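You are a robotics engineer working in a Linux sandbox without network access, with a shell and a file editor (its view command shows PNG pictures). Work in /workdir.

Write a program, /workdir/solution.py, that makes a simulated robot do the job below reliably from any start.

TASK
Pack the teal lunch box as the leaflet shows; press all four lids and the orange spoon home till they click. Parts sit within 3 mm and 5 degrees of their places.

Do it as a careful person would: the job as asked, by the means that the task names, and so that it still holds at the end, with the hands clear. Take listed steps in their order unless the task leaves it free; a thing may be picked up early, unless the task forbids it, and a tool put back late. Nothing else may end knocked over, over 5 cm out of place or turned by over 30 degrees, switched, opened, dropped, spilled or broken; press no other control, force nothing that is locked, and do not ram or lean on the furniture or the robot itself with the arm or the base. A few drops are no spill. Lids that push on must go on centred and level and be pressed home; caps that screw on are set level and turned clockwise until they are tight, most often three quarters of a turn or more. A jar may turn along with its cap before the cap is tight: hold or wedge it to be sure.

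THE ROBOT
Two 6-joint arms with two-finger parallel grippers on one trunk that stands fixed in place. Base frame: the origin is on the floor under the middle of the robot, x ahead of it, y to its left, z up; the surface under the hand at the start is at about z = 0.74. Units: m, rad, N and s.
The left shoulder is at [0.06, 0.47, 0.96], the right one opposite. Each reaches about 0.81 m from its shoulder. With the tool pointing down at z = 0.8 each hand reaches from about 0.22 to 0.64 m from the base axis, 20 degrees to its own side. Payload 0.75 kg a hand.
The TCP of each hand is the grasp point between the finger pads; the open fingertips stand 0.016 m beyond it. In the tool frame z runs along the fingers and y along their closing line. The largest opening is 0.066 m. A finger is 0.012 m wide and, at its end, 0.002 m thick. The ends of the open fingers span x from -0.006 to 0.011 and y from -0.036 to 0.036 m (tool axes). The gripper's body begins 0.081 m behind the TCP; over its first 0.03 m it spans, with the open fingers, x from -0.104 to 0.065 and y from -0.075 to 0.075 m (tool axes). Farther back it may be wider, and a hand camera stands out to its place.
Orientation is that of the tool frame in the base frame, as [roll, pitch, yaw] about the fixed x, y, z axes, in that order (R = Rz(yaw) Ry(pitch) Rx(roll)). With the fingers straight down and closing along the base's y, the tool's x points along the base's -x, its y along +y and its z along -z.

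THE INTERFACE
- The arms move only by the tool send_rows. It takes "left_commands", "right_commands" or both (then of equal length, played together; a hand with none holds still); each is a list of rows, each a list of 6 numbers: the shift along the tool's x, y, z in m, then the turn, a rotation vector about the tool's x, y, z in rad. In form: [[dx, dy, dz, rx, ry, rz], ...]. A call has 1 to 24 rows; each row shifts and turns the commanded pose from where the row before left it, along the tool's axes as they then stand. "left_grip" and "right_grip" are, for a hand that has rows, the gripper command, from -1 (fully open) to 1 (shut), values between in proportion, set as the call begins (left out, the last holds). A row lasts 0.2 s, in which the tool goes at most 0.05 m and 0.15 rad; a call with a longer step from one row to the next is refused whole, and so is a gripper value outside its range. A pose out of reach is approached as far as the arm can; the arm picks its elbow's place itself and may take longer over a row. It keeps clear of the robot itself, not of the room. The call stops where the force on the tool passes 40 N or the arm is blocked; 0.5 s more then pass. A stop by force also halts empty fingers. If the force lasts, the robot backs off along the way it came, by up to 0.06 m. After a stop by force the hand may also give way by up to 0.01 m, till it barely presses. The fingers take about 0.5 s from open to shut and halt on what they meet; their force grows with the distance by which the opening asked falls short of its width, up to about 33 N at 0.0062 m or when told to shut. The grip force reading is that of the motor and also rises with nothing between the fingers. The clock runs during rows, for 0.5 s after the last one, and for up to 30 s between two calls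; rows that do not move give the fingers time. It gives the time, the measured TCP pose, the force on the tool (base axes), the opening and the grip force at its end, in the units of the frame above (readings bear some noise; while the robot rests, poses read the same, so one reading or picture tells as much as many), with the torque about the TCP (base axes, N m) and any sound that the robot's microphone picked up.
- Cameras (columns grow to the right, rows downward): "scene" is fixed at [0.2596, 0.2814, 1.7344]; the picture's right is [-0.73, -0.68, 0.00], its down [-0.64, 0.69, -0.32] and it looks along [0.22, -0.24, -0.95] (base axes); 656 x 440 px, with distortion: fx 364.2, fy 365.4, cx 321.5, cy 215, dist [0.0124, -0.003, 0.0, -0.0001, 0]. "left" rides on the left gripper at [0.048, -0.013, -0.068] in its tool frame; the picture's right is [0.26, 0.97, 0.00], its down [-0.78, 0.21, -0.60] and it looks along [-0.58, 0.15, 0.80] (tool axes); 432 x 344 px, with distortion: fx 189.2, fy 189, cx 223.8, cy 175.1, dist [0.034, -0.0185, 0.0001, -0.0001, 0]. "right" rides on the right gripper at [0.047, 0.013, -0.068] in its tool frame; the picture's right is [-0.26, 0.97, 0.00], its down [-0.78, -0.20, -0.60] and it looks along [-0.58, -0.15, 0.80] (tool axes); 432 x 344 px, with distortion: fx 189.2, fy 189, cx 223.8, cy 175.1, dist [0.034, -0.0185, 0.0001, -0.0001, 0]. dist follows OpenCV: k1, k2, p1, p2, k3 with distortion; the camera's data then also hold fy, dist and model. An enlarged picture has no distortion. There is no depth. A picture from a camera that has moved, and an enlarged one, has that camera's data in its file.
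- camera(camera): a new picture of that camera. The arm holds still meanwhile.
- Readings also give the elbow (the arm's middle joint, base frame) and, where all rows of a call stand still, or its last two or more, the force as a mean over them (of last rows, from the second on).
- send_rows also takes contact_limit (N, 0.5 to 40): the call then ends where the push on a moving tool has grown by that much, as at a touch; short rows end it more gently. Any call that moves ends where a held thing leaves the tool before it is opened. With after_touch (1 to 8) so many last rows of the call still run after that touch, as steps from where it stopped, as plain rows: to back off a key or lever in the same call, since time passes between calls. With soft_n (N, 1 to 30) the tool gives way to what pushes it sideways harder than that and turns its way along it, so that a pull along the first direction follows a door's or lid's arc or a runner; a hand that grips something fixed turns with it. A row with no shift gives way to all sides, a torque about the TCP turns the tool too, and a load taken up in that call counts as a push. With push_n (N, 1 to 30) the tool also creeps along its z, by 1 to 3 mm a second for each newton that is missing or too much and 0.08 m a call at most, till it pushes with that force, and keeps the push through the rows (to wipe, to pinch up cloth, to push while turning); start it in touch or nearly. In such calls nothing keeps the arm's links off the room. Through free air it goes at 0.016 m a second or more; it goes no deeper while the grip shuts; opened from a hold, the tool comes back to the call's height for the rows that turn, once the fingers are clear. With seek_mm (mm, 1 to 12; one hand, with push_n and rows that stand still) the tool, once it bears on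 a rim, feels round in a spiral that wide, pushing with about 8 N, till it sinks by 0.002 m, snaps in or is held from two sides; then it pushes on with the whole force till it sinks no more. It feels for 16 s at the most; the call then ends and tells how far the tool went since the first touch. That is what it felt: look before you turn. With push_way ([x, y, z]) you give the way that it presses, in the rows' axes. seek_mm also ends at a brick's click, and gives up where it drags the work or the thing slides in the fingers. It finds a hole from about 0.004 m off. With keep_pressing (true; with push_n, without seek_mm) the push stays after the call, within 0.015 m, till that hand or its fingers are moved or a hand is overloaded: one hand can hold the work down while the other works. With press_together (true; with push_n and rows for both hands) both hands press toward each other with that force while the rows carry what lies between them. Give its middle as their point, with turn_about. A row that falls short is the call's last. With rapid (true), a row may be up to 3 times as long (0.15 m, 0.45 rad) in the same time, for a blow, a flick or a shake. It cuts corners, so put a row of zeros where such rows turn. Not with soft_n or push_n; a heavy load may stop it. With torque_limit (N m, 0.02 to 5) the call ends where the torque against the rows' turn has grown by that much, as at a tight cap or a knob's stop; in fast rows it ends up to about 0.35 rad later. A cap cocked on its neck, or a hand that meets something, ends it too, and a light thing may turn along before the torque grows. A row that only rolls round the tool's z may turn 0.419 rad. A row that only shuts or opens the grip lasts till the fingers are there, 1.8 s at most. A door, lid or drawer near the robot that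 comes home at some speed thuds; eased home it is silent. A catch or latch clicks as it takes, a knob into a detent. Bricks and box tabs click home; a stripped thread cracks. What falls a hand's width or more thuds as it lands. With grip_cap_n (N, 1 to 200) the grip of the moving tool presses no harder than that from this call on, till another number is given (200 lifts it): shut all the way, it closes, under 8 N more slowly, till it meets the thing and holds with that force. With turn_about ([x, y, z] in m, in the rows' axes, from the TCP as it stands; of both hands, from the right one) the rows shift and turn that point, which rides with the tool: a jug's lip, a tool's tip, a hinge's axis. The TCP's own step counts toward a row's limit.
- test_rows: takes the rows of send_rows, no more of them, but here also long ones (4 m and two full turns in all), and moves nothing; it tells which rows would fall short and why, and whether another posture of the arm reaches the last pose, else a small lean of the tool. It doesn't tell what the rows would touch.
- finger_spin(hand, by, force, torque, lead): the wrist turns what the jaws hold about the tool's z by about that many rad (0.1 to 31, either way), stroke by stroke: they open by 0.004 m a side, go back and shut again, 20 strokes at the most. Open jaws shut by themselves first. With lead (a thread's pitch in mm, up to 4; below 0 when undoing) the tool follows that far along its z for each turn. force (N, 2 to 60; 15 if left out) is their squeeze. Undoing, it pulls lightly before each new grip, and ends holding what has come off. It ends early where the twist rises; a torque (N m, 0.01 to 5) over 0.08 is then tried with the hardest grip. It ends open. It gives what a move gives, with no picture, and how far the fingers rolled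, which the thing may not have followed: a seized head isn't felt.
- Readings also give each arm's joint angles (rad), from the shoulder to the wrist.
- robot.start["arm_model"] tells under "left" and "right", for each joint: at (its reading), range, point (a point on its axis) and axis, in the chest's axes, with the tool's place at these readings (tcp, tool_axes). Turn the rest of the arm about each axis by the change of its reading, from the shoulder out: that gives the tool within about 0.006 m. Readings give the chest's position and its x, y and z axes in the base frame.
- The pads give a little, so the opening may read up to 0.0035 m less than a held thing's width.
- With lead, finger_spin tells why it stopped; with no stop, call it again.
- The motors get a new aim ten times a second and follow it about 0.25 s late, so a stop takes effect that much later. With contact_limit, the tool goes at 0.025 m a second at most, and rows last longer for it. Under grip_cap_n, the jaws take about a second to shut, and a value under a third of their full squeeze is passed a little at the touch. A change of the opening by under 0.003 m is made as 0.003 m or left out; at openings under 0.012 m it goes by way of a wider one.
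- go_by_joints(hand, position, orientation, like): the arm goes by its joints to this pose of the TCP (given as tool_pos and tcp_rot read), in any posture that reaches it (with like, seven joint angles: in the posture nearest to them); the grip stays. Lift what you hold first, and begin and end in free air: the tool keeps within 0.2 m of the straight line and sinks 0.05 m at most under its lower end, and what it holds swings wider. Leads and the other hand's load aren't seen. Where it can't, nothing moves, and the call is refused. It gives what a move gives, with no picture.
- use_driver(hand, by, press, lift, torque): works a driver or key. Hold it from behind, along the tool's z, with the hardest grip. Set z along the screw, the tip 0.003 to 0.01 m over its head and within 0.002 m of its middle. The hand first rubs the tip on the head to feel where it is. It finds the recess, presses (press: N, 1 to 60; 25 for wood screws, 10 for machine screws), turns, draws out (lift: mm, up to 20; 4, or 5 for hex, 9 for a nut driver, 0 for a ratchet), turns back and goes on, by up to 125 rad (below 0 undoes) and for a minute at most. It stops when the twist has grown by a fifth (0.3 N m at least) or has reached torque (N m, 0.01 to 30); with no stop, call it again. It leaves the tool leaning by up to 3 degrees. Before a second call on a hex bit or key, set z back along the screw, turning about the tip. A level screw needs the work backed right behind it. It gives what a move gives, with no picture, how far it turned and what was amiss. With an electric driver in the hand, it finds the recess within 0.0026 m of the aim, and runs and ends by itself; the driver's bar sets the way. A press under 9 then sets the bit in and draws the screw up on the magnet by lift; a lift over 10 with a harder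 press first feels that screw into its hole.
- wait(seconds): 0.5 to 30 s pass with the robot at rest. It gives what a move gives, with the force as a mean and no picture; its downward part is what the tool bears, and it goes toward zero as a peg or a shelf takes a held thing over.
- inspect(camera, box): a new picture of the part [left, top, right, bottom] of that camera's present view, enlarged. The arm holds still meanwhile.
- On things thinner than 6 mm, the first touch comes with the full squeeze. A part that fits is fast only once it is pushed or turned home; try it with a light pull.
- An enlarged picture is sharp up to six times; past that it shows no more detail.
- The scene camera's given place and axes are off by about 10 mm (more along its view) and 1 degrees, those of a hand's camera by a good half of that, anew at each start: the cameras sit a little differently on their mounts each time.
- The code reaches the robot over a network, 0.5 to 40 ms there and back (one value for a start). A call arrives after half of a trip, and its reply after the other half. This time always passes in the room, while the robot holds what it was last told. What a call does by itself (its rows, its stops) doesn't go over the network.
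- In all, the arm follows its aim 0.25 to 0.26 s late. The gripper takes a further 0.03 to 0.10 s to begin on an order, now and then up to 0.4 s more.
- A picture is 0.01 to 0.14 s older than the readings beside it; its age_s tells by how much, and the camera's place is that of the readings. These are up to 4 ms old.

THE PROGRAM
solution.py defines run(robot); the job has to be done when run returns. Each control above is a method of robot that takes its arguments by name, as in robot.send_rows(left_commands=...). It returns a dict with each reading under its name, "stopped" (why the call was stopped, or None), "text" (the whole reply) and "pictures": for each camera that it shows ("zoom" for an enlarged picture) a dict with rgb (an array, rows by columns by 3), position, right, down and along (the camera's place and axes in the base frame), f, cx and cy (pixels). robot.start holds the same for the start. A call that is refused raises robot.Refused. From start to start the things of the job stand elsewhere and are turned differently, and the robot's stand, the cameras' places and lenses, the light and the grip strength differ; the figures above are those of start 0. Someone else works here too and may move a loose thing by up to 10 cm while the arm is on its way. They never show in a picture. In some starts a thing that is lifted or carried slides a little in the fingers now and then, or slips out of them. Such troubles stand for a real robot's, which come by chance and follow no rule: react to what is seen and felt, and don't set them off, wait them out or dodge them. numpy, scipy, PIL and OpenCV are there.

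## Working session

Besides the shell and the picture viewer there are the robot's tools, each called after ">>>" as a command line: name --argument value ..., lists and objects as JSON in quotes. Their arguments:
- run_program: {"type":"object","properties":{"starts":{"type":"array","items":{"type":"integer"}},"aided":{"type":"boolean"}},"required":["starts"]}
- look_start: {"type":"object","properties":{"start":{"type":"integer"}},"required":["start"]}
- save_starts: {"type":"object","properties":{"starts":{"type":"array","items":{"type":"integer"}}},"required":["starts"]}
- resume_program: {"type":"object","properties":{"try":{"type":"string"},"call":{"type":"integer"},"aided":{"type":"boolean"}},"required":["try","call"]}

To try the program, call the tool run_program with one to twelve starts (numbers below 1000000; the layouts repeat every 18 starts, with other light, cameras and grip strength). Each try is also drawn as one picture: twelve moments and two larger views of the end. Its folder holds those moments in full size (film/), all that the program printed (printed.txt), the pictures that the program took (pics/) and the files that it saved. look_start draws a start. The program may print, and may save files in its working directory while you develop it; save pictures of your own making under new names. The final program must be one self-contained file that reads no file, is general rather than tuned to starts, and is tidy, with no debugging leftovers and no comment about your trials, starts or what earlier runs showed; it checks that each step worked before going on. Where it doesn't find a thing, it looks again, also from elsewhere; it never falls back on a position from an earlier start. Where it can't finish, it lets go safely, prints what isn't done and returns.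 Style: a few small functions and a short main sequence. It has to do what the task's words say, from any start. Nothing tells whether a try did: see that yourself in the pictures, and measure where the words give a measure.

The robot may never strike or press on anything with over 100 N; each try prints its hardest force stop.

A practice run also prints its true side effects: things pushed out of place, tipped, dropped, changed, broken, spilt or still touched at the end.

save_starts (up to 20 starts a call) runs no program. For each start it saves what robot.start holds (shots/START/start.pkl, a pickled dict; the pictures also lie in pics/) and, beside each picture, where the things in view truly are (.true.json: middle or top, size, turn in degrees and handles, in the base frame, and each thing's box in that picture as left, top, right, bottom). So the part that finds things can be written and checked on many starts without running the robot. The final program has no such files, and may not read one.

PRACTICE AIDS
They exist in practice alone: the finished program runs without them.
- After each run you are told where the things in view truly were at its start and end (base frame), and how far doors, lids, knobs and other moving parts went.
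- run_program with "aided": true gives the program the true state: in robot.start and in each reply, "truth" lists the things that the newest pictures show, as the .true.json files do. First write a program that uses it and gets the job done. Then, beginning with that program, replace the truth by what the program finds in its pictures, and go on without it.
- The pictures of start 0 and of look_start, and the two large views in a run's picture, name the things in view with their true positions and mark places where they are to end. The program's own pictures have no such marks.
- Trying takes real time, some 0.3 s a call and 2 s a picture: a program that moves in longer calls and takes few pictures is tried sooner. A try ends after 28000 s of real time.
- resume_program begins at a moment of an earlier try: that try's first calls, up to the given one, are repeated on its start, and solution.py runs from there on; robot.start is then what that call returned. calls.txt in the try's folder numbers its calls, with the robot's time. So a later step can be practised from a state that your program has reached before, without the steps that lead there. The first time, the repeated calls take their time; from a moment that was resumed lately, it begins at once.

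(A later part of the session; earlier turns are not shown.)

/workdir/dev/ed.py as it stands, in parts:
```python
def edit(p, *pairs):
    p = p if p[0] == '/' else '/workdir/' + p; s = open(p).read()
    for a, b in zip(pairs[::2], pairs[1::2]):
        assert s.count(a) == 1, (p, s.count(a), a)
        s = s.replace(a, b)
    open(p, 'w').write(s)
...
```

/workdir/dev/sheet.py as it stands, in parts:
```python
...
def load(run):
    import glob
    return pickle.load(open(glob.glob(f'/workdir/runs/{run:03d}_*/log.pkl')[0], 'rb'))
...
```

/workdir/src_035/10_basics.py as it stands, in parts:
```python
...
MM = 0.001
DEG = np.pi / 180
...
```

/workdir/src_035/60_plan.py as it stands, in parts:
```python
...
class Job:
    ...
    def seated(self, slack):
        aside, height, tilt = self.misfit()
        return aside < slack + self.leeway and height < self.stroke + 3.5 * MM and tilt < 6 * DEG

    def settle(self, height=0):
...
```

```bash
cd /workdir && ./lg 036_start88 815 913 | cut -c1-230; ./lg 036_start73 30 100 | cut -c1-230
```

```text
815 look l [0 0 -0.1 0 0 0.1] r [0.1 -1 0.1 -0.2 0 0.1] tealunbox:.78/14 lunboxlid:.74/491
815 END lunch box lid [0 0 0] done true [0 0 37] yaw 0 tilt [0] map-true [0 0 -0.4]
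815 choose_stand -> (array([353.5, 148.4]), -86, None) cpu 0.3
815 fetch orange spoon
815 choose_grip -> ('[-20 0 5.8] [-35 0 180]', '[-35 0 180]') cpu 0.1
819 look r [1 4.1 -0.7 0.1 -0.1 0.2] oraspo:.93/64
822 look r [0 0 -0.1 -0.1 0 0] oraspo:.92/75
825 lower True [0.7 0.8 0.1 0.2 -0.1 -0.3]
826 grip r 0 -> 10.8 33
827 deliver orange spoon
827 choose_seat -> (0, np.float64(0)) cpu 0
831 look l [0 -0.1 0 -0.1 -0.1 0] r [0.1 -0.3 1.4 0.5 0.2 0.4] tealunbox:.79/15 oraspo:.84/124
831  in box [22 -52.7 99.6 -0.1 0.7 0.2] tilt [1] map-true [0.9 1.4 1.6]
831 choose_seat -> (0, np.float64(0)) cpu 0
835 look l [0.2 -0.1 -0.1 -0.1 0 0.1] r [0.1 0 0 0.1 0.1 0] tealunbox:.79/15 oraspo:.92/125
835  in box [20.8 -48.8 75.6 0.8 1.2 -0.1] tilt [0] map-true [0.4 1.1 1.6]
843 look l [0.1 -0.2 -0.1 0 0 0] r [0.2 0.2 0 0.1 0 0] tealunbox:.71/15 oraspo:.91/124
843  in box [24 -48 73.1 0.1 0.4 -0.3] tilt [1] map-true [1.4 1.1 1.1]
846 look l [0 0.1 0.1 0 0 0] r [0.2 -0.4 -0.2 0 0 0] tealunbox:.67/15 oraspo:.91/124
846  in box [23.8 -48.2 73.8 0.2 0.6 0] tilt [1] map-true [2.3 1.8 0.8]
848 lower False [0.1 1.6 5.2 0.2 0.2 0.1]
850 look l [0 -0.3 0.3 0 0.1 0] r [-0.2 0.4 0.3 0.1 0.1 -0.1] tealunbox:.60/16 oraspo:.89/113
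850  in box [21 -48.7 64.5 -0.3 -0.2 -0.1] tilt [1] map-true [1.5 1.2 0.5]
850 TROUBLE orange spoon: the orange spoon did not go down on to its seat
851 deliver orange spoon
851 choose_seat -> (0, np.float64(0)) cpu 0
855 look l [-0.1 0 0.4 0.1 -0.1 -0.1] r [0.3 -0.5 0 -0.2 -0.1 0.2] tealunbox:.74/15 oraspo:.85/126
855  in box [26.8 -49 100.1 0.1 0.2 0.5] tilt [1] map-true [0.5 0.9 1.1]
855 choose_seat -> (0, np.float64(0)) cpu 0
860 look l [0.1 0 -0.2 -0.1 0 0.1] r [-0.3 -0.1 -0.6 0 0 0] tealunbox:.67/15 oraspo:.91/119
860  in box [22.7 -49.3 72.8 0.8 5 0.4] tilt [5] map-true [2.8 1.2 0.8]
873 look l [0.2 -0.2 0.3 0 0 0] r [0 0.4 0.4 0 0.1 0.1] tealunbox:.65/15 oraspo:.88/119
873  in box [22.5 -48.2 74.6 0.2 0.8 0] tilt [1] map-true [1.2 1.4 0.6]
876 look l [0.1 0.1 0.1 0 0 0] r [-0.2 0 -0.2 0 0.1 0.1] tealunbox:.60/16 oraspo:.89/118
876  in box [23.7 -49 74.2 0 0.5 0.4] tilt [1] map-true [1.4 0.7 1.2]
878 lower True [0 2.2 4.8 0.2 0.2 0.2]
880 look l [-0.3 -0.4 -0.1 0 0 0.1] r [0 0.1 0 0.1 -0.1 -0.3] tealunbox:.64/15 oraspo:.85/108
880  in box [21.3 -48.7 63.9 -0.1 -0.2 -0.1] tilt [1] map-true [0.9 0.9 0.9]
880 TROUBLE orange spoon: the orange spoon did not go down on to its seat
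881 deliver orange spoon
881 choose_seat -> (0, np.float64(0)) cpu 0
885 look l [-0.5 -0.2 0.4 0.2 -0.1 -0.1] r [0.7 -0.3 0 -0.1 -0.1 0.3] tealunbox:.65/15 oraspo:.91/120
885  in box [27 -47.9 98.6 0.4 0.1 0.8] tilt [1] map-true [1.7 2 1.6]
885 choose_seat -> (0, np.float64(0)) cpu 0
889 look l [0.2 0.1 0.2 -0.1 0.1 0.1] r [-0.5 -0.1 0.1 0.1 0 0] tealunbox:.75/16 oraspo:.91/118
889  in box [21.9 -49.7 75.4 0.1 0.9 0.2] tilt [1] map-true [0.7 0.9 1.4]
894 look l [0.1 0 -0.1 0 0 0] r [0 -0.1 -0.2 -0.1 0.1 0] tealunbox:.76/16 oraspo:.89/118
894  in box [23.4 -48.7 74.4 0.6 0.5 0.2] tilt [0] map-true [1 1 1.4]
896 lower True [-0.2 1.7 4.9 0.3 -0.2 0.2]
898 look l [-0.1 -0.2 -0.2 0 0 0.1] r [-0.1 0.4 0 0 -0.1 -0.1] tealunbox:.74/15 oraspo:.86/110
898  in box [21 -48.7 64 0.4 -0.2 -0.1] tilt [0] map-true [0.6 0.8 1]
903 !! {'heard': 'snap'} ['heard: snap']
904 press [-0.5 -1.5 -1.5 -1.2 -1.9 1.1] -0.3:6 -0.3:7 -0.3:13 -0.3:15 -1.2:17* -1.5:-5
910 look l [-0.3 -0.1 0.1 0.2 -0.2 -0.1] r [0.3 -0.8 0 -0.2 -0.1 0.2] tealunbox:.79/15 oraspo:.79/63
910 END orange spoon [0 0 0] done true [19.7 -49.9 38] yaw 0 tilt [0] map-true [4 1.6 -1]
913 look r [-0.3 -1.3 -2.3 -0.1 0 -0.2] tealunbox:.82/14 oraspo:.69/50
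913 TROUBLE The lunch box is packed and closed.
913 cpu 234.6
30 look r [-0.1 -0.1 -0.3 0 -0.1 0] tealunbox:.85/69
32 lower True [0.1 -1.4 -0.7 0.2 0.1 0]
33 grip r 0 -> 2.4 32.8
39 find_again teal lunch box
44 look s [0.2 -0.1 0.4 0 0 0]
44 look s [0 0 0.2 0 0 0] tealunbox:.77/92
44 seek -> True cpu 4
44 choose_stand -> (array([329.9, 15.7]), -95, None) cpu 1.9
44 fetch long divider
44 choose_grip -> ('[-20 0 31] [-12 0 180]', '[-12 0 180]') cpu 0.1
48 look r [-1 -1.6 4.1 -0.8 -0.9 -0.7] tealunbox:.68/25 londiv:.94/61
51 look r [0.7 -0.2 -1.3 0 -0.2 -0.1] tealunbox:.65/26 londiv:.88/64
53 lower True [-0.1 -0.6 -0.3 0.9 -0.4 0.3]
54 grip r 0 -> 1.6 33.3
55 deliver long divider
55 choose_seat -> (0, np.float64(0)) cpu 0
59 look l [3.4 2.4 0.1 -0.8 -0.2 -0.3] r [-1.4 4 2 -0.1 -0.1 -0.5] tealunbox:.79/177 londiv:.92/109
59  in box [1.1 10.5 93.5 0.2 0.3 -0.7] tilt [0] map-true [0.7 0.4 0.6]
59 choose_seat -> (0, np.float64(0)) cpu 0
64 look l [0.1 -0.1 -0.2 0 0 0] r [-0.4 0.3 -0.6 -0.1 0 -0.1] tealunbox:.82/213 londiv:.89/120
64  in box [3.2 12.2 67.8 0.7 -2 -0.5] tilt [2] map-true [0 0.8 0.8]
69 look l [-0.1 0 0 0 0 0] r [0.1 0.1 0 0 -0.1 -0.1] tealunbox:.84/214 londiv:.86/120
69  in box [1.5 12.9 65.2 0.1 -1.4 -0.1] tilt [1] map-true [0.7 -0.2 1.3]
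71 lower True [0.3 -2 -0.2 0 0.2 -0.1]
72 wriggle [4.9 -0.4 2.9 -0.1 0.2 -0.4]
74 lower False [4.4 1.7 37.5 0.1 -1 -0.4]
76 look l [0 0 0.2 0 0 0] r [0.1 0 0 0 0.1 0.2] tealunbox:.85/209 londiv:.82/112
76  in box [-1 18.7 41.6 1.3 -3.8 -0.2] tilt [5] map-true [-1.5 0.2 -0.4]
76 TROUBLE long divider: the long divider did not go down on to its seat
78 deliver long divider
78 choose_seat -> (0, np.float64(0)) cpu 0
82 look l [-0.1 0.1 0.1 0 0 0] r [0.9 -0.9 0.7 0.2 -0.2 -0.1] tealunbox:.77/186 londiv:.84/110
82  in box [-1.8 11.8 91.1 0.1 1.8 0.3] tilt [1] map-true [-1.4 0.8 0.1]
82 choose_seat -> (0, np.float64(0)) cpu 0
87 look l [0 0 0.1 0 0 0] r [-0.3 0.2 -0.5 0 0.1 0.1] tealunbox:.83/215 londiv:.83/119
87  in box [1.4 11.9 67 0.3 -1.7 -0.3] tilt [2] map-true [-0.7 0.7 0.1]
91 look l [0 -0.2 -0.1 0 0 0.1] r [-0.2 0.2 0.1 -0.1 -0.1 -0.1] tealunbox:.81/213 londiv:.87/120
91  in box [3.1 12.5 66.7 -0.1 -2.6 -1] tilt [2] map-true [-0.3 0.4 0.8]
93 lower True [0.8 -0.9 0.6 -0.4 0.1 -0.4]
94 wriggle [1.8 1.9 1.6 -0.7 0.1 -0.2]
100 lower True [-0.8 -0.6 1.9 -0.4 0.2 -0.3]
```

```bash
cd /workdir && ls runs | sed 's/_start.*//' | uniq -c | tr '\n' ' '; grep -lE "left the tool|slipped out" runs/*/log.txt | tr '\n' ' '; echo; grep -E "TROUBLE.*(left the tool|slipped out|has slid)" runs/0{2[4-9],3}*/log.txt | sed -E 's/runs\///; s/\/log.txt//; s/the (left|right) arm (fell short|was stopped): //; s/; the commanded.*//' | cut -c1-150; du -sh runs; df -h /workdir | tail -1
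```

```text
      1 002       1 003       1 004       1 005       1 006       2 007       1 008       1 009       1 010      10 011       4 012       8 013       8 015       1 016       9 017       8 018       8 019       6 020      10 021       8 022       1 023       4 024       8 025      12 026       1 027      12 028       8 029       4 030       1 031       1 032       6 033      12 034      12 035       2 036 runs/015_start3/log.txt runs/015_start5/log.txt runs/019_start3/log.txt runs/019_start4/log.txt runs/020_start3/log.txt runs/021_start6/log.txt runs/024_start9/log.txt runs/025_start0/log.txt runs/025_start8/log.txt runs/026_start119/log.txt runs/026_start120/log.txt runs/028_start106/log.txt runs/028_start34/log.txt runs/034_start55/log.txt runs/035_start78/log.txt runs/036_start88/log.txt 
024_start9:[104 200 260] TROUBLE stopped in row 10 (left hand): the held thing left the tool
024_start9:[426 884 782] TROUBLE stopped in row 7 (left hand): the held thing left the tool
024_start9:[666 1407 1249] TROUBLE stopped in row 6 (left hand): the held thing left the tool
024_start9:[676 1428 1270] TROUBLE stopped in row 7 (left hand): the held thing left the tool
025_start0:[694 1263 1872] TROUBLE lunch box lid: stopped in row 4 (right hand): the held thing left the tool
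025_start8:[544 996 1543] TROUBLE foil burrito: stopped in row 7 (left hand): the held thing left the tool
026_start114:[354 644 893] TROUBLE green pot lid: the green pot lid has slid in the fingers
026_start117:[832 1597 2247] TROUBLE lunch box lid: the lunch box lid has slid in the fingers
026_start119:[508 918 1218] TROUBLE foil burrito: stopped in row 18 (left hand): the held thing left the tool
026_start120:[620 1157 1624] TROUBLE foil burrito: stopped in row 10 (left hand): the held thing left the tool
028_start106:[409 766 933] TROUBLE yellow queso pot: stopped in row 7 (left hand): the held thing left the tool
028_start34:[319 738 971] TROUBLE short divider: stopped in row 17 (right hand): the held thing left the tool
034_start55:[485 783 1017] TROUBLE foil burrito: stopped in row 5 (left hand): the held thing left the tool
034_start58:[558 916 1125] TROUBLE foil burrito: the foil burrito has slid in the fingers
034_start58:[563 926 1142] TROUBLE foil burrito: the foil burrito has slid in the fingers
034_start71:[468 747 911] TROUBLE foil burrito: the foil burrito has slid in the fingers
035_start78:[250 418 621] TROUBLE red salsa pot: stopped in row 6 (left hand): the held thing left the tool
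036_start73:[386 629 918] TROUBLE red pot lid: the red pot lid has slid in the fingers
036_start88:[207 357 536] TROUBLE green guacamole pot: stopped in row 5 (left hand): the held thing left the tool
036_start88:[607 1032 1615] TROUBLE blue ice pack: stopped in row 9 (left hand): the held thing left the tool
18G	runs
/dev/vda        252G   20G   63G  24% /
```

```bash
cd /workdir && cat > dev/slips.py <<'EOF'
import pickle, glob, sys, re, numpy as np
for d in sys.argv[1:]:
    L = pickle.load(open(f'/workdir/runs/{d}/log.pkl', 'rb'))
    for i, (name, kw, r, tag) in enumerate(L):
        if 'left the tool' in str(r.get('stopped')):
            side = 'left' if 'left hand' in r['stopped'] else 'right'
            j = max(k for k in range(i) if L[k][1].get(side + '_grip') == 1)
            p0, p = np.array(L[j][2][side + '_tool_pos']), np.array(r[side + '_tool_pos'])
            after = None
            for k in range(i + 1, min(i + 25, len(L))):
                c = [x for x in L[k][2].get('truth') or [] if x['name'] == tag]
                if c and L[k][0] == 'inspect': after = [(np.round(x['centre'], 3).tolist(), x.get('tilt')) for x in c]; break
            print(d, i, tag, f'{r["time"] - L[j][2]["time"]:.1f}s', 'moved', ((p - p0) * 1000).round(), 'heard', r.get('heard'), 'at', p.round(3), after)
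EOF
python3 dev/slips.py 015_start3 015_start5 019_start3 019_start4 020_start3 021_start6 024_start9 025_start0 025_start8 026_start119 026_start120 028_start106 028_start34 034_start55 035_start78 036_start88 2>&1 | cut -c1-260
```

```text
015_start3 120 long divider 2.5s moved [-2. -3. 19.] heard None at [0.439 0.042 0.819] [([0.43, 0.111, 0.767], 0)]
015_start5 186 foil burrito 5.3s moved [ -2. -33.  82.] heard None at [0.391 0.254 0.856] [([0.451, 0.305, 0.762], 2), ([0.413, 0.194, 0.764], 4)]
019_start3 647 yellow pot lid 154.2s moved [ -46. -456.   78.] heard None at [0.499 0.017 0.843] [([0.56, -0.004, 0.754], 162)]
019_start4 730 blue ice pack 1.3s moved [-0. -1. 17.] heard None at [0.318 0.342 0.814] [([0.313, 0.342, 0.766], 0)]
020_start3 54 long divider 4.5s moved [-12.  24.  89.] heard None at [ 0.566 -0.191  0.885] [([0.573, -0.149, 0.776], 7)]
021_start6 273 yellow queso pot 2.5s moved [ 1. -2. 27.] heard None at [0.566 0.253 0.813] [([0.571, 0.259, 0.764], 0)]
024_start9 103 None 3.3s moved [ 1. -1. 26.] heard None at [0.484 0.039 0.807] None
024_start9 425 None 5.6s moved [-5.  2. 64.] heard None at [0.478 0.04  0.841] None
024_start9 665 None 4.5s moved [-2.  2. 92.] heard None at [0.499 0.038 0.873] None
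024_start9 675 None 5.6s moved [ 7. -2. 26.] heard None at [0.503 0.041 0.807] None
025_start0 693 lunch box lid 6.3s moved [ 3.  9. 91.] heard None at [ 0.368 -0.286  0.864] [([0.366, -0.295, 0.757], 0)]
025_start8 543 foil burrito 5.0s moved [-19. -99.  87.] heard None at [0.422 0.313 0.864] [([0.444, 0.411, 0.762], 2), ([0.337, 0.122, 0.762], 2)]
026_start119 507 foil burrito 39.5s moved [ -20. -302.   38.] heard None at [ 0.305 -0.003  0.816] [([0.399, 0.305, 0.762], 2), ([0.3, -0.001, 0.762], 2)]
026_start120 619 foil burrito 3.3s moved [ 1. -1. 26.] heard None at [0.426 0.338 0.806] [([0.424, 0.34, 0.762], 2), ([0.271, 0.074, 0.762], 2)]
028_start106 408 yellow queso pot 4.9s moved [-47. -88.  87.] heard None at [0.548 0.317 0.873] [([0.587, 0.389, 0.764], 0)]
028_start34 318 short divider 391.3s moved [-333.  124.  125.] heard None at [0.245 0.029 0.915] [([0.334, 0.032, 0.774], 2), ([0.311, 0.054, 0.773], 2)]
034_start55 483 foil burrito 4.0s moved [ -8. -30.  91.] heard None at [0.324 0.269 0.868] [([0.406, 0.304, 0.762], 2), ([0.33, 0.305, 0.762], 2)]
035_start78 248 red salsa pot 4.9s moved [-45. -81.  89.] heard None at [0.524 0.25  0.876] [([0.565, 0.327, 0.764], 0)]
036_start88 205 green guacamole pot 4.6s moved [-30. -15.  89.] heard None at [0.564 0.314 0.873] [([0.594, 0.325, 0.764], 0)]
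036_start88 605 blue ice pack 2.1s moved [-0. -1. 21.] heard None at [0.342 0.332 0.819] [([0.339, 0.325, 0.766], 0)]
```

```bash
cd /workdir && ./p <<'EOF'
from ed import *
edit('/workdir/src/60_plan.py',
'''        return aside < slack + self.leeway and height < self.stroke + 3.5 * MM and tilt < 6 * DEG
''',
'''        return aside < slack + self.leeway and height < self.stroke + (7 if self.soft else 3.5) * MM and tilt < 6 * DEG
''')
EOF
./mk dev/none.py; rm -rf runs/01[0-9]_* runs/02[0-3]_*
```

```text
(no output)
```

>>> run_program --starts '[90,92,93,94,95,97,98,99,100,102,103,105]' --aided true

```text
start 90: the program ran to its end; ended at 1265 s after 785 calls; force stops 0; side effects: none; picture: runs/037_start90/film.png
truly, at the start (base frame, m): teal lunch box middle [0.475, -0.005, 0.769], turned -90.0 degrees; long divider middle [0.525, -0.283, 0.767], turned -85.0 degrees; short divider middle [0.577, -0.218, 0.767], turned -85.0 degrees; short divider middle [0.586, -0.338, 0.767], turned -85.0 degrees; green guacamole pot middle [0.59, 0.177, 0.764], turned 2.0 degrees; red salsa pot middle [0.558, 0.326, 0.764], turned 115.0 degrees; yellow queso pot middle [0.587, 0.253, 0.764], turned 2.0 degrees; foil burrito middle [0.415, 0.291, 0.762], turned -88.0 degrees; foil burrito middle [0.34, 0.288, 0.762], turned -88.0 degrees; blue ice pack middle [0.319, 0.178, 0.766], turned 125.0 degrees; mandarin middle [0.421, 0.178, 0.762], turned 2.0 degrees; green pot lid middle [0.503, 0.25, 0.749], turned 2.0 degrees; red pot lid middle [0.506, 0.174, 0.749], turned 2.0 degrees; yellow pot lid middle [0.478, 0.329, 0.749], turned -84.0 degrees; lunch box lid middle [0.362, -0.295, 0.757], turned -85.0 degrees; orange spoon middle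 [0.481, -0.286, 0.749], turned -85.0 degrees
truly, at the end (base frame, m): teal lunch box middle [0.353, 0.013, 0.769], turned -90.0 degrees; long divider middle [0.364, 0.013, 0.767], turned -90.0 degrees; green guacamole pot middle [0.398, 0.082, 0.764], turned 47.0 degrees; red salsa pot middle [0.398, 0.012, 0.764], turned 114.0 degrees; yellow queso pot middle [0.397, -0.058, 0.764], turned 5.0 degrees; foil burrito middle [0.343, 0.067, 0.762], turned -89.0 degrees; foil burrito middle [0.3, 0.065, 0.762], turned -91.0 degrees; blue ice pack middle [0.321, -0.009, 0.766], turned 180.0 degrees; mandarin middle [0.32, -0.063, 0.762], turned -58.0 degrees; green pot lid middle [0.398, 0.082, 0.782], turned -9.0 degrees; red pot lid middle [0.398, 0.012, 0.782], turned 32.0 degrees; yellow pot lid middle [0.397, -0.058, 0.782], turned -20.0 degrees; lunch box lid middle [0.353, 0.013, 0.806], turned -90.0 degrees; orange spoon middle [0.303, -0.007, 0.807], turned -90.0 degrees; grey drying tray middle [0.447, -0.289, 0.749], turned -85.0 degrees; bamboo tray middle [0.457, 0.248, 0.745], turned -88.0 degrees

start 92: the program ran to its end; ended at 1302 s after 799 calls; force stops 0; side effects: none; picture: runs/037_start92/film.png
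truly, at the start (base frame, m): teal lunch box middle [0.473, 0.042, 0.769], turned -84.0 degrees; long divider middle [0.509, -0.248, 0.767], turned -93.0 degrees; short divider middle [0.569, -0.191, 0.767], turned -93.0 degrees; short divider middle [0.563, -0.311, 0.767], turned -93.0 degrees; green guacamole pot middle [0.57, 0.234, 0.764], turned 0.0 degrees; red salsa pot middle [0.57, 0.386, 0.764], turned 0.0 degrees; yellow queso pot middle [0.57, 0.31, 0.764], turned 0.0 degrees; foil burrito middle [0.4, 0.355, 0.762], turned -90.0 degrees; foil burrito middle [0.325, 0.355, 0.762], turned -90.0 degrees; blue ice pack middle [0.315, 0.242, 0.766], turned 0.0 degrees; mandarin middle [0.402, 0.242, 0.762], turned 0.0 degrees; green pot lid middle [0.486, 0.31, 0.749], turned 0.0 degrees; red pot lid middle [0.486, 0.234, 0.749], turned 0.0 degrees; yellow pot lid middle [0.486, 0.386, 0.749], turned 0.0 degrees; lunch box lid middle [0.346, -0.24, 0.757], turned -93.0 degrees; orange spoon middle [0.472, -0.203, 0.749], turned -98.0 degrees
truly, at the end (base frame, m): teal lunch box middle [0.346, 0.022, 0.769], turned -94.0 degrees; long divider middle [0.356, 0.021, 0.767], turned -94.0 degrees; short divider middle [0.311, -0.014, 0.767], turned 175.0 degrees; green guacamole pot middle [0.396, 0.087, 0.764], turned 27.0 degrees; red salsa pot middle [0.39, 0.018, 0.764], turned -5.0 degrees; yellow queso pot middle [0.386, -0.051, 0.764], turned 27.0 degrees; foil burrito middle [0.338, 0.075, 0.762], turned -95.0 degrees; foil burrito middle [0.294, 0.078, 0.762], turned -94.0 degrees; blue ice pack middle [0.312, 0.002, 0.766], turned -5.0 degrees; mandarin middle [0.308, -0.05, 0.762], turned -63.0 degrees; green pot lid middle [0.396, 0.087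, 0.782], turned 25.0 degrees; red pot lid middle [0.39, 0.018, 0.782], turned 26.0 degrees; yellow pot lid middle [0.386, -0.051, 0.782], turned -89.0 degrees; lunch box lid middle [0.346, 0.022, 0.806], turned -94.0 degrees; orange spoon middle [0.294, 0.005, 0.807], turned -94.0 degrees; grey drying tray middle [0.431, -0.244, 0.749], turned -93.0 degrees

start 93: the program ran to its end; ended at 1197 s after 752 calls; force stops 0; side effects: none; picture: runs/037_start93/film.png
truly, at the start (base frame, m): teal lunch box middle [0.532, 0.136, 0.769], turned -93.0 degrees; long divider middle [0.571, -0.142, 0.767], turned -87.0 degrees; short divider middle [0.625, -0.079, 0.767], turned -87.0 degrees; short divider middle [0.63, -0.199, 0.767], turned -87.0 degrees; green guacamole pot middle [0.624, 0.324, 0.764], turned -1.0 degrees; red salsa pot middle [0.626, 0.476, 0.764], turned -1.0 degrees; yellow queso pot middle [0.625, 0.4, 0.764], turned -1.0 degrees; foil burrito middle [0.455, 0.447, 0.762], turned -91.0 degrees; foil burrito middle [0.38, 0.448, 0.762], turned -91.0 degrees; blue ice pack middle [0.36, 0.32, 0.766], turned -150.0 degrees; mandarin middle [0.456, 0.334, 0.762], turned -1.0 degrees; green pot lid middle [0.541, 0.401, 0.749], turned -1.0 degrees; red pot lid middle [0.54, 0.325, 0.749], turned -1.0 degrees; yellow pot lid middle [0.542, 0.477, 0.749], turned -1.0 degrees; lunch box lid middle [0.408, -0.15, 0.757], turned -87.0 degrees; orange spoon middle [0.527, -0.144, 0.749], turned -87.0 degrees
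truly, at the end (base frame, m): teal lunch box middle [0.388, 0.111, 0.769], turned -79.0 degrees; long divider middle [0.398, 0.114, 0.767], turned -79.0 degrees; short divider middle [0.363, 0.068, 0.767], turned -169.0 degrees; green guacamole pot middle [0.418, 0.188, 0.764], turned 42.0 degrees; red salsa pot middle [0.432, 0.119, 0.764], turned 2.0 degrees; yellow queso pot middle [0.444, 0.052, 0.764], turned -3.0 degrees; foil burrito middle [0.367, 0.161, 0.762], turned -79.0 degrees; foil burrito middle [0.323, 0.153, 0.762], turned -79.0 degrees; blue ice pack middle [0.36, 0.084, 0.766], turned -168.0 degrees; mandarin middle [0.369, 0.032, 0.762], turned -108.0 degrees; green pot lid middle [0.418, 0.188, 0.782], turned -14.0 degrees; red pot lid middle [0.432, 0.119, 0.782], turned 54.0 degrees; yellow pot lid middle [0.444, 0.052, 0.782], turned 27.0 degrees; lunch box lid middle [0.388, 0.111, 0.806], turned -79.0 degrees; orange spoon middle [0.343, 0.082, 0.807], turned -79.0 degrees; grey drying tray middle [0.477, -0.149, 0.749], turned -89.0 degrees

start 94: the program ran to its end; ended at 1634 s after 979 calls; force stops 0; side effects: none; picture: runs/037_start94/film.png
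truly, at the start (base frame, m): teal lunch box middle [0.501, 0.148, 0.769], turned -34.0 degrees; long divider middle [0.498, -0.137, 0.767], turned -89.0 degrees; short divider middle [0.553, -0.076, 0.767], turned -89.0 degrees; short divider middle [0.556, -0.196, 0.767], turned -89.0 degrees; green guacamole pot middle [0.587, 0.34, 0.764], turned -4.0 degrees; red salsa pot middle [0.588, 0.488, 0.764], turned 21.0 degrees; yellow queso pot middle [0.57, 0.41, 0.764], turned 0.0 degrees; foil burrito middle [0.4, 0.455, 0.762], turned -90.0 degrees; foil burrito middle [0.325, 0.455, 0.762], turned -90.0 degrees; blue ice pack middle [0.315, 0.342, 0.766], turned 0.0 degrees; mandarin middle [0.402, 0.342, 0.762], turned 0.0 degrees; green pot lid middle [0.486, 0.41, 0.749], turned 0.0 degrees; red pot lid middle [0.486, 0.334, 0.749], turned 0.0 degrees; yellow pot lid middle [0.486, 0.486, 0.749], turned 0.0 degrees; lunch box lid middle [0.335, -0.141, 0.757], turned -89.0 degrees; orange spoon middle [0.454, -0.139, 0.749], turned -89.0 degrees
truly, at the end (base frame, m): teal lunch box middle [0.321, 0.114, 0.769], turned -87.0 degrees; green guacamole pot middle [0.361, 0.186, 0.764], turned 43.0 degrees; red salsa pot middle [0.364, 0.117, 0.764], turned 13.0 degrees; yellow queso pot middle [0.369, 0.048, 0.764], turned 1.0 degrees; foil burrito middle [0.307, 0.167, 0.762], turned -87.0 degrees; foil burrito middle [0.263, 0.163, 0.762], turned -86.0 degrees; blue ice pack middle [0.289, 0.09, 0.766], turned 3.0 degrees; mandarin middle [0.292, 0.036, 0.762], turned 96.0 degrees; green pot lid middle [0.361, 0.186, 0.782], turned -13.0 degrees; red pot lid middle [0.364, 0.117, 0.782], turned -83.0 degrees; yellow pot lid middle [0.369, 0.048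, 0.782], turned -39.0 degrees; lunch box lid middle [0.321, 0.114, 0.806], turned -87.0 degrees; orange spoon middle [0.272, 0.091, 0.807], turned -87.0 degrees; grey drying tray middle [0.419, -0.139, 0.749], turned -89.0 degrees; bamboo tray middle [0.44, 0.41, 0.745], turned -90.0 degrees

start 95: the program ran to its end; ended at 1231 s after 760 calls; force stops 0; side effects: none; picture: runs/037_start95/film.png
truly, at the start (base frame, m): teal lunch box middle [0.522, 0.01, 0.769], turned -91.0 degrees; long divider middle [0.56, -0.289, 0.767], turned -86.0 degrees; short divider middle [0.613, -0.225, 0.767], turned -86.0 degrees; short divider middle [0.62, -0.345, 0.767], turned -86.0 degrees; green guacamole pot middle [0.62, 0.184, 0.764], turned 0.0 degrees; red salsa pot middle [0.62, 0.336, 0.764], turned 0.0 degrees; yellow queso pot middle [0.62, 0.26, 0.764], turned 0.0 degrees; foil burrito middle [0.45, 0.305, 0.762], turned -90.0 degrees; foil burrito middle [0.388, 0.301, 0.762], turned -74.0 degrees; blue ice pack middle [0.384, 0.194, 0.766], turned 118.0 degrees; mandarin middle [0.452, 0.192, 0.762], turned 0.0 degrees; green pot lid middle [0.536, 0.26, 0.749], turned 0.0 degrees; red pot lid middle [0.536, 0.184, 0.749], turned 0.0 degrees; yellow pot lid middle [0.536, 0.336, 0.749], turned 0.0 degrees; lunch box lid middle [0.397, -0.299, 0.757], turned -86.0 degrees; orange spoon middle [0.516, -0.292, 0.749], turned -86.0 degrees
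truly, at the end (base frame, m): teal lunch box middle [0.364, 0.026, 0.769], turned -92.0 degrees; short divider middle [0.33, -0.01, 0.767], turned 178.0 degrees; green guacamole pot middle [0.412, 0.094, 0.764], turned 45.0 degrees; red salsa pot middle [0.409, 0.023, 0.764], turned 4.0 degrees; yellow queso pot middle [0.406, -0.046, 0.764], turned 3.0 degrees; foil burrito middle [0.353, 0.079, 0.762], turned -92.0 degrees; foil burrito middle [0.311, 0.081, 0.762], turned -92.0 degrees; blue ice pack middle [0.33, 0.006, 0.766], turned 178.0 degrees; mandarin middle [0.327, -0.048, 0.762], turned -61.0 degrees; green pot lid middle [0.412, 0.094, 0.782], turned 20.0 degrees; red pot lid middle [0.409, 0.023, 0.782], turned 18.0 degrees; yellow pot lid middle [0.406, -0.046, 0.782], turned 30.0 degrees; lunch box lid middle [0.364, 0.026, 0.806], turned -92.0 degrees; orange spoon middle [0.313, 0.007, 0.807], turned -92.0 degrees; grey drying tray middle [0.486, -0.293, 0.749], turned -86.0 degrees; bamboo tray middle [0.49, 0.26, 0.745], turned -90.0 degrees

start 97: the program ran to its end; ended at 1029 s after 637 calls; force stops 0; side effects: none; picture: runs/037_start97/film.png
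truly, at the start (base frame, m): teal lunch box middle [0.47, -0.015, 0.769], turned 19.0 degrees; long divider middle [0.524, -0.283, 0.767], turned -87.0 degrees; short divider middle [0.578, -0.221, 0.767], turned -87.0 degrees; short divider middle [0.583, -0.341, 0.767], turned -87.0 degrees; green guacamole pot middle [0.573, 0.176, 0.764], turned 5.0 degrees; red salsa pot middle [0.561, 0.328, 0.764], turned 5.0 degrees; yellow queso pot middle [0.567, 0.252, 0.764], turned 5.0 degrees; foil burrito middle [0.394, 0.283, 0.762], turned -85.0 degrees; foil burrito middle [0.319, 0.277, 0.762], turned -85.0 degrees; blue ice pack middle [0.308, 0.171, 0.766], turned -32.0 degrees; mandarin middle [0.405, 0.171, 0.762], turned 5.0 degrees; green pot lid middle [0.484, 0.245, 0.749], turned 5.0 degrees; red pot lid middle [0.49, 0.169, 0.749], turned 5.0 degrees; yellow pot lid middle [0.478, 0.321, 0.749], turned 5.0 degrees; lunch box lid middle [0.361, -0.291, 0.757], turned -87.0 degrees; orange spoon middle [0.48, -0.286, 0.749], turned -87.0 degrees
truly, at the end (base frame, m): teal lunch box middle [0.379, 0.034, 0.769], turned 5.0 degrees; long divider middle [0.378, 0.045, 0.767], turned 6.0 degrees; short divider middle [0.42, 0.005, 0.767], turned -84.0 degrees; short divider middle [0.388, 0.003, 0.767], turned -84.0 degrees; green guacamole pot middle [0.305, 0.072, 0.764], turned -62.0 degrees; red salsa pot middle [0.373, 0.079, 0.764], turned 12.0 degrees; yellow queso pot middle [0.443, 0.085, 0.764], turned -49.0 degrees; foil burrito middle [0.394, 0.283, 0.762], turned -85.0 degrees; foil burrito middle [0.335, 0.185, 0.791], turned -107.0 degrees; blue ice pack middle [0.306, 0.167, 0.766], turned -36.0 degrees; mandarin middle [0.405,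 0.171, 0.762], turned 5.0 degrees; green pot lid middle [0.305, 0.072, 0.782], turned -16.0 degrees; red pot lid middle [0.373, 0.079, 0.782], turned 40.0 degrees; yellow pot lid middle [0.443, 0.085, 0.782], turned 1.0 degrees; lunch box lid middle [0.362, -0.29, 0.757], turned -88.0 degrees; orange spoon middle [0.473, -0.237, 0.749], turned -89.0 degrees

start 98: the program ran to its end; ended at 1229 s after 771 calls; force stops 0; side effects: none; picture: runs/037_start98/film.png
truly, at the start (base frame, m): teal lunch box middle [0.531, 0.094, 0.769], turned -101.0 degrees; long divider middle [0.551, -0.193, 0.767], turned -92.0 degrees; short divider middle [0.61, -0.135, 0.767], turned -92.0 degrees; short divider middle [0.606, -0.255, 0.767], turned -92.0 degrees; green guacamole pot middle [0.629, 0.271, 0.764], turned -72.0 degrees; red salsa pot middle [0.611, 0.432, 0.764], turned 0.0 degrees; yellow queso pot middle [0.611, 0.356, 0.764], turned 0.0 degrees; foil burrito middle [0.439, 0.416, 0.762], turned 98.0 degrees; foil burrito middle [0.352, 0.363, 0.762], turned -135.0 degrees; blue ice pack middle [0.357, 0.287, 0.766], turned 0.0 degrees; mandarin middle [0.444, 0.288, 0.762], turned 0.0 degrees; green pot lid middle [0.527, 0.356, 0.749], turned 0.0 degrees; red pot lid middle [0.528, 0.28, 0.749], turned 0.0 degrees; yellow pot lid middle [0.527, 0.432, 0.749], turned 0.0 degrees; lunch box lid middle [0.388, -0.187, 0.757], turned -92.0 degrees; orange spoon middle [0.507, -0.191, 0.749], turned -92.0 degrees
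truly, at the end (base frame, m): teal lunch box middle [0.378, 0.07, 0.769], turned -86.0 degrees; green guacamole pot middle [0.419, 0.142, 0.764], turned -38.0 degrees; red salsa pot middle [0.422, 0.072, 0.764], turned -9.0 degrees; yellow queso pot middle [0.428, 0.002, 0.764], turned -10.0 degrees; foil burrito middle [0.364, 0.122, 0.762], turned 94.0 degrees; foil burrito middle [0.324, 0.119, 0.762], turned 93.0 degrees; blue ice pack middle [0.347, 0.045, 0.766], turned 3.0 degrees; mandarin middle [0.35, -0.007, 0.762], turned -68.0 degrees; green pot lid middle [0.419, 0.142, 0.782], turned 34.0 degrees; red pot lid middle [0.422, 0.072, 0.783], turned 39.0 degrees; yellow pot lid middle [0.428, 0.002, 0.782], turned 49.0 degrees; lunch box lid middle [0.378, 0.07, 0.806], turned -86.0 degrees; orange spoon middle [0.33, 0.046, 0.807], turned -86.0 degrees; grey drying tray middle [0.477, -0.19, 0.749], turned -92.0 degrees; bamboo tray middle [0.481, 0.356, 0.745], turned -90.0 degrees

start 99: the program ran to its end; ended at 1699 s after 953 calls; force stops 0; side effects: none; picture: runs/037_start99/film.png
truly, at the start (base frame, m): teal lunch box middle [0.483, 0.003, 0.769], turned -92.0 degrees; long divider middle [0.52, -0.293, 0.767], turned -92.0 degrees; short divider middle [0.579, -0.235, 0.767], turned -92.0 degrees; short divider middle [0.575, -0.355, 0.767], turned -92.0 degrees; green guacamole pot middle [0.576, 0.175, 0.764], turned -1.0 degrees; red salsa pot middle [0.579, 0.327, 0.764], turned -1.0 degrees; yellow queso pot middle [0.578, 0.251, 0.764], turned -1.0 degrees; foil burrito middle [0.409, 0.3, 0.762], turned -91.0 degrees; foil burrito middle [0.316, 0.274, 0.762], turned -126.0 degrees; blue ice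 pack middle [0.322, 0.188, 0.766], turned -1.0 degrees; mandarin middle [0.409, 0.187, 0.762], turned -1.0 degrees; green pot lid middle [0.494, 0.253, 0.749], turned -1.0 degrees; red pot lid middle [0.492, 0.177, 0.749], turned -1.0 degrees; yellow pot lid middle [0.495, 0.329, 0.749], turned -1.0 degrees; lunch box lid middle [0.357, -0.288, 0.757], turned -92.0 degrees; orange spoon middle [0.476, -0.292, 0.749], turned -92.0 degrees
truly, at the end (base frame, m): teal lunch box middle [0.344, 0.012, 0.769], turned -95.0 degrees; long divider middle [0.354, 0.011, 0.767], turned -96.0 degrees; short divider middle [0.308, -0.023, 0.767], turned 175.0 degrees; green guacamole pot middle [0.395, 0.076, 0.764], turned 39.0 degrees; red salsa pot middle [0.39, 0.007, 0.764], turned -10.0 degrees; yellow queso pot middle [0.381, -0.063, 0.764], turned -2.0 degrees; foil burrito middle [0.336, 0.065, 0.762], turned -96.0 degrees; foil burrito middle [0.295, 0.068, 0.762], turned -95.0 degrees; blue ice pack middle [0.309, -0.007, 0.766], turned -6.0 degrees; mandarin middle [0.304, -0.058, 0.762], turned -80.0 degrees; green pot lid middle [0.396, 0.076, 0.783], turned -6.0 degrees; red pot lid middle [0.39, 0.007, 0.782], turned 57.0 degrees; yellow pot lid middle [0.381, -0.063, 0.782], turned -76.0 degrees; lunch box lid middle [0.344, 0.012, 0.806], turned -96.0 degrees; orange spoon middle [0.292, -0.004, 0.807], turned -96.0 degrees; grey drying tray middle [0.443, -0.29, 0.749], turned -92.0 degrees

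start 100: the program ran to its end; ended at 1103 s after 711 calls; force stops 0; side effects: none; picture: runs/037_start100/film.png
truly, at the start (base frame, m): teal lunch box middle [0.506, -0.013, 0.769], turned 177.0 degrees; long divider middle [0.507, -0.282, 0.767], turned -94.0 degrees; short divider middle [0.568, -0.226, 0.767], turned -94.0 degrees; short divider middle [0.56, -0.345, 0.767], turned -94.0 degrees; green guacamole pot middle [0.57, 0.175, 0.764], turned 4.0 degrees; red salsa pot middle [0.558, 0.327, 0.764], turned 4.0 degrees; yellow queso pot middle [0.564, 0.251, 0.764], turned 4.0 degrees; foil burrito middle [0.391, 0.283, 0.762], turned -86.0 degrees; foil burrito middle [0.316, 0.277, 0.762], turned -86.0 degrees; blue ice pack middle [0.303, 0.173, 0.766], turned -43.0 degrees; mandarin middle [0.402, 0.17, 0.762], turned 4.0 degrees; green pot lid middle [0.48, 0.245, 0.749], turned 4.0 degrees; red pot lid middle [0.486, 0.169, 0.749], turned 4.0 degrees; yellow pot lid middle [0.474, 0.32, 0.749], turned 4.0 degrees; lunch box lid middle [0.345, -0.272, 0.757], turned -94.0 degrees; orange spoon middle [0.463, -0.28, 0.749], turned -94.0 degrees
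truly, at the end (base frame, m): teal lunch box middle [0.374, 0.0, 0.769], turned -169.0 degrees; long divider middle [0.376, -0.011, 0.767], turned -169.0 degrees; green guacamole pot middle [0.452, -0.03, 0.764], turned -27.0 degrees; red salsa pot middle [0.383, -0.045, 0.764], turned -15.0 degrees; yellow queso pot middle [0.315, -0.058, 0.764], turned -72.0 degrees; foil burrito middle [0.424, 0.02, 0.762], turned 11.0 degrees; foil burrito middle [0.416, 0.063, 0.762], turned 11.0 degrees; blue ice pack middle [0.346, 0.025, 0.766], turned -79.0 degrees; mandarin middle [0.293, 0.017, 0.762], turned 33.0 degrees; green pot lid middle [0.452, -0.03, 0.782], turned 30.0 degrees; red pot lid middle [0.383, -0.045, 0.782], turned -15.0 degrees; yellow pot lid middle [0.315, -0.058, 0.782], turned -3.0 degrees; lunch box lid middle [0.374, 0.0, 0.806], turned -169.0 degrees; orange spoon middle [0.344, 0.045, 0.807], turned -169.0 degrees; bamboo tray middle [0.435, 0.241, 0.745], turned -85.0 degrees; grey drying tray middle [0.43, -0.277, 0.749], turned -94.0 degrees

start 102: the program ran to its end; ended at 1300 s after 800 calls; force stops 0; side effects: none; picture: runs/037_start102/film.png
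truly, at the start (base frame, m): teal lunch box middle [0.475, 0.045, 0.769], turned -90.0 degrees; long divider middle [0.502, -0.233, 0.767], turned -87.0 degrees; short divider middle [0.555, -0.17, 0.767], turned -87.0 degrees; short divider middle [0.562, -0.29, 0.767], turned -87.0 degrees; green guacamole pot middle [0.576, 0.226, 0.764], turned 0.0 degrees; red salsa pot middle [0.577, 0.378, 0.764], turned 0.0 degrees; yellow queso pot middle [0.576, 0.302, 0.764], turned 0.0 degrees; foil burrito middle [0.425, 0.341, 0.762], turned -83.0 degrees; foil burrito middle [0.312, 0.321, 0.762], turned 120.0 degrees; blue ice pack middle [0.321, 0.236, 0.766], turned 0.0 degrees; mandarin middle [0.408, 0.235, 0.762], turned 0.0 degrees; green pot lid middle [0.492, 0.303, 0.749], turned 0.0 degrees; red pot lid middle [0.492, 0.227, 0.749], turned 0.0 degrees; yellow pot lid middle [0.493, 0.379, 0.749], turned 0.0 degrees; lunch box lid middle [0.339, -0.243, 0.757], turned -87.0 degrees; orange spoon middle [0.458, -0.236, 0.749], turned -87.0 degrees
truly, at the end (base frame, m): teal lunch box middle [0.319, 0.022, 0.769], turned -90.0 degrees; short divider middle [0.286, -0.017, 0.767], turned 180.0 degrees; green guacamole pot middle [0.363, 0.091, 0.764], turned 48.0 degrees; red salsa pot middle [0.363, 0.022, 0.764], turned -10.0 degrees; yellow queso pot middle [0.363, -0.048, 0.764], turned 32.0 degrees; foil burrito middle [0.308, 0.074, 0.762], turned -90.0 degrees; foil burrito middle [0.264, 0.074, 0.762], turned 91.0 degrees; blue ice pack middle [0.286, -0.001, 0.766], turned 0.0 degrees; mandarin middle [0.286, -0.052, 0.762], turned -87.0 degrees; green pot lid middle [0.363, 0.091, 0.782], turned -16.0 degrees; red pot lid middle [0.363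, 0.022, 0.782], turned 30.0 degrees; yellow pot lid middle [0.363, -0.048, 0.782], turned 52.0 degrees; lunch box lid middle [0.319, 0.022, 0.806], turned -90.0 degrees; orange spoon middle [0.269, 0.001, 0.807], turned -90.0 degrees; grey drying tray middle [0.425, -0.238, 0.749], turned -87.0 degrees; bamboo tray middle [0.446, 0.303, 0.745], turned -90.0 degrees

start 103: the program ran to its end; ended at 1187 s after 704 calls; force stops 0; side effects: none; picture: runs/037_start103/film.png
truly, at the start (base frame, m): teal lunch box middle [0.534, 0.087, 0.769], turned -87.0 degrees; long divider middle [0.562, -0.19, 0.767], turned -86.0 degrees; short divider middle [0.615, -0.126, 0.767], turned -86.0 degrees; short divider middle [0.623, -0.246, 0.767], turned -86.0 degrees; green guacamole pot middle [0.636, 0.271, 0.764], turned -2.0 degrees; red salsa pot middle [0.642, 0.422, 0.764], turned -2.0 degrees; yellow queso pot middle [0.639, 0.346, 0.764], turned -2.0 degrees; foil burrito middle [0.471, 0.399, 0.762], turned -92.0 degrees; foil burrito middle [0.396, 0.402, 0.762], turned -92.0 degrees; blue ice pack middle [0.388, 0.309, 0.766], turned -154.0 degrees; mandarin middle [0.469, 0.286, 0.762], turned -2.0 degrees; green pot lid middle [0.555, 0.35, 0.749], turned -2.0 degrees; red pot lid middle [0.552, 0.274, 0.749], turned -2.0 degrees; yellow pot lid middle [0.559, 0.426, 0.749], turned -2.0 degrees; lunch box lid middle [0.4, -0.2, 0.757], turned -86.0 degrees; orange spoon middle [0.518, -0.193, 0.749], turned -86.0 degrees
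truly, at the end (base frame, m): teal lunch box middle [0.393, 0.056, 0.769], turned -86.0 degrees; long divider middle [0.404, 0.056, 0.767], turned -86.0 degrees; green guacamole pot middle [0.433, 0.128, 0.764], turned 36.0 degrees; red salsa pot middle [0.438, 0.058, 0.764], turned -8.0 degrees; yellow queso pot middle [0.443, -0.011, 0.764], turned 2.0 degrees; foil burrito middle [0.379, 0.106, 0.762], turned -86.0 degrees; foil burrito middle [0.336, 0.104, 0.762], turned -86.0 degrees; blue ice pack middle [0.362, 0.032, 0.766], turned -177.0 degrees; mandarin middle [0.366, -0.022, 0.762], turned -99.0 degrees; green pot lid middle [0.433, 0.128, 0.782], turned 9.0 degrees; red pot lid middle [0.438, 0.058, 0.782], turned 32.0 degrees; yellow pot lid middle [0.443, -0.011, 0.782], turned -71.0 degrees; lunch box lid middle [0.393, 0.056, 0.806], turned -86.0 degrees; orange spoon middle [0.345, 0.032, 0.807], turned -86.0 degrees; grey drying tray middle [0.48, -0.196, 0.749], turned -86.0 degrees; bamboo tray middle [0.509, 0.352, 0.745], turned -92.0 degrees

start 105: the program ran to its end; ended at 1268 s after 769 calls; force stops 0; side effects: none; picture: runs/037_start105/film.png
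truly, at the start (base frame, m): teal lunch box middle [0.492, -0.014, 0.769], turned 169.0 degrees; long divider middle [0.511, -0.294, 0.767], turned -96.0 degrees; short divider middle [0.574, -0.241, 0.767], turned -96.0 degrees; short divider middle [0.561, -0.36, 0.767], turned -96.0 degrees; green guacamole pot middle [0.563, 0.171, 0.764], turned 2.0 degrees; red salsa pot middle [0.57, 0.328, 0.764], turned 169.0 degrees; yellow queso pot middle [0.56, 0.247, 0.764], turned 2.0 degrees; foil burrito middle [0.381, 0.265, 0.762], turned 145.0 degrees; foil burrito middle [0.279, 0.266, 0.762], turned 85.0 degrees; blue ice pack middle [0.307, 0.17, 0.766], turned 2.0 degrees; mandarin middle [0.394, 0.173, 0.762], turned 2.0 degrees; green pot lid middle [0.476, 0.244, 0.749], turned 2.0 degrees; red pot lid middle [0.479, 0.168, 0.749], turned 2.0 degrees; yellow pot lid middle [0.473, 0.32, 0.749], turned 2.0 degrees; lunch box lid middle [0.349, -0.277, 0.757], turned -96.0 degrees; orange spoon middle [0.467, -0.29, 0.749], turned -96.0 degrees
truly, at the end (base frame, m): teal lunch box middle [0.395, 0.01, 0.769], turned -175.0 degrees; green guacamole pot middle [0.469, -0.028, 0.764], turned -40.0 degrees; red salsa pot middle [0.399, -0.035, 0.764], turned 87.0 degrees; yellow queso pot middle [0.33, -0.041, 0.764], turned -83.0 degrees; foil burrito middle [0.446, 0.027, 0.762], turned -175.0 degrees; foil burrito middle [0.442, 0.069, 0.762], turned -175.0 degrees; blue ice pack middle [0.37, 0.04, 0.766], turned -84.0 degrees; mandarin middle [0.317, 0.035, 0.762], turned 22.0 degrees; green pot lid middle [0.469, -0.028, 0.782], turned 20.0 degrees; red pot lid middle [0.399, -0.035, 0.782], turned 21.0 degrees; yellow pot lid middle [0.33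, -0.041, 0.782], turned 7.0 degrees; lunch box lid middle [0.395, 0.01, 0.806], turned -175.0 degrees; orange spoon middle [0.37, 0.058, 0.807], turned -175.0 degrees; bamboo tray middle [0.43, 0.242, 0.745], turned -88.0 degrees; grey drying tray middle [0.433, -0.286, 0.749], turned -96.0 degrees
```

```bash
cd /workdir; ./tr 037; ./judge 037 | cut -c1-250
```

```text
== 037_start100 [712 1103 2225] 395 yellow pot lid|is not where it was; 712 The lunch box is packed and closed.|; 
== 037_start102 [801 1300 2506] 233 red salsa pot|the fingers did not get down to the red salsa pot; 508 foil burrito|lay against something, and has to be laid flat first; 674 mandarin|has slid in the fingers; 801 The lunch box is packed and closed.|; 
== 037_start103 [705 1187 2414] 705 The lunch box is packed and closed.|; 
== 037_start105 [770 1268 2343] 488 foil burrito|lay against something, and has to be laid flat first; 770 The lunch box is packed and closed.|; 
== 037_start90 [786 1265 2392] 310 green pot lid|is not where it was; 691 lunch box lid|did not go down on to its seat; 786 The lunch box is packed and closed.|; 
== 037_start92 [800 1302 2428] 127 short divider|did not go down on to its seat; 579 blue ice pack|its place can't be reached as it is held; 800 The lunch box is packed and closed.|; 
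== 037_start93 [753 1197 2265] 692 orange spoon|did not go down on to its seat; 715 orange spoon|did not go down on to its seat; 753 The lunch box is packed and closed.|; 
== 037_start94 [980 1634 2802] 649 mandarin|has slid in the fingers; 650 mandarin|its place can't be reached as it is held; 659 mandarin|has slid in the fingers; 734 mandarin|has slid in the fingers; 735 mandarin|its place can't be reached as it is held; 866 lunch box lid|did not go down on to its seat; 980 The lunch box is packed and closed.|; 
== 037_start95 [761 1232 2282] 345 green pot lid|did not go down on to its seat; 761 The lunch box is packed and closed.|; 
== 037_start97 [638 1028 2082] 174 short divider|did not go down on to its seat; 193 short divider|did not go down on to its seat; 524 foil burrito|the held thing left the to; 543 foil burrito|no grip reaches both the thing and its place; 571 foil burrito|no grip reaches both the thing and its place; 595 foil burrito|out of reach; 600 foil burrito|out of reach; 605 foil burrito|out of reach; 610 foil burrito|out of reach; 615 foil burrito|out of reach; 620 foil burrito|out of reach; 625 foil burrito|out of reach; 630 foil burrito|out of reach; 635 foil burrito|out of reach; 635 Giving up|could not be packed.; 638 Not done|foil burrito, foil burrito, blue ice pack, mandarin, lunch box lid, orange spoon; 
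== 037_start98 [772 1229 2324] 508 foil burrito|lay against something, and has to be laid flat first; 772 Not done|foil burrito; 
== 037_start99 [954 1699 2869] 521 foil burrito|lay against something, and has to be laid flat first; 588 foil burrito|has slid in the fingers; 601 foil burrito|has slid in the fingers; 954 The lunch box is packed and closed.|; 
037_start100 ok  burr(-0.0,0.5)=0.5 burr(0.3,0.7)=0.8 pack(0.7,2.6)=2.7 mand(1.1,0.4)=1.1
037_start102 ok  burr(1.2,-0.7)=1.4 burr(1.2,-0.2)=1.2 pack(1.0,-0.5)=1.1 mand(-1.2,-0.5)=1.3
037_start103 ok  burr(1.3,0.8)=1.6 burr(2.3,0.3)=2.4 pack(-0.2,-0.1)=0.2 mand(0.7,0.1)=0.7
037_start105 ok  burr(1.2,-0.4)=1.3 burr(0.9,-1.7)=1.9 pack(0.3,0.4)=0.5 mand(0.3,0.8)=0.9
037_start90 ok  burr(1.2,1.3)=1.8 burr(-0.8,0.8)=1.1 pack(-0.0,0.5)=0.5 mand(0.8,-0.5)=0.9
037_start92 ok  burr(1.0,-1.5)=1.8 burr(0.9,-0.9)=1.2 pack(0.3,-0.0)=0.3 mand(-0.7,-0.4)=0.8
037_start93 ok  burr(-0.4,-1.5)=1.6 burr(0.1,-0.3)=0.3 pack(-0.8,-0.1)=0.8 mand(-1.3,-1.2)=1.8
037_start94 ok  pot(-0.7,-1.9)=2.0 lid(-0.7,-1.9)=2.0 burr(1.2,-1.1)=1.6 burr(-0.5,-0.4)=0.6 pack(0.3,-0.7)=0.8 mand(1.2,-0.5)=1.3
037_start95 ok  burr(0.1,-0.6)=0.6 burr(0.6,-2.0)=2.1 pack(-0.8,-0.8)=1.1 mand(0.0,-1.9)=1.9
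037_start97 BAD foil burrito1 [ 78.4 317.3] z0 yaw76 t2; blue ice pack0 [-114.6  261.1] z0 yaw39 t0; mandarin0 [-76.1 229.5] z0 yaw0 t0; lunch box lid0 [-192.9 -225.5] z-49 yaw-106 t0; orange spoon0 [ -99.3 -209.5] z-58 yaw-106 t0  pot(-2.1,0.4)=2.1 
037_start98 BAD foil burrito0 [0.6 3.8] z0 yaw-1 t2  burr(0.6,3.8)=3.9 burr(0.4,0.5)=0.6 pack(0.8,-0.2)=0.8 mand(-0.3,-0.8)=0.9
037_start99 ok  pot(1.5,-1.6)=2.2 lid(1.7,1.2)=2.1 lid(1.5,-1.6)=2.2 burr(1.7,0.6)=1.8 burr(1.1,-1.8)=2.1 pack(-0.0,-0.7)=0.7 mand(-2.0,-1.2)=2.3
```

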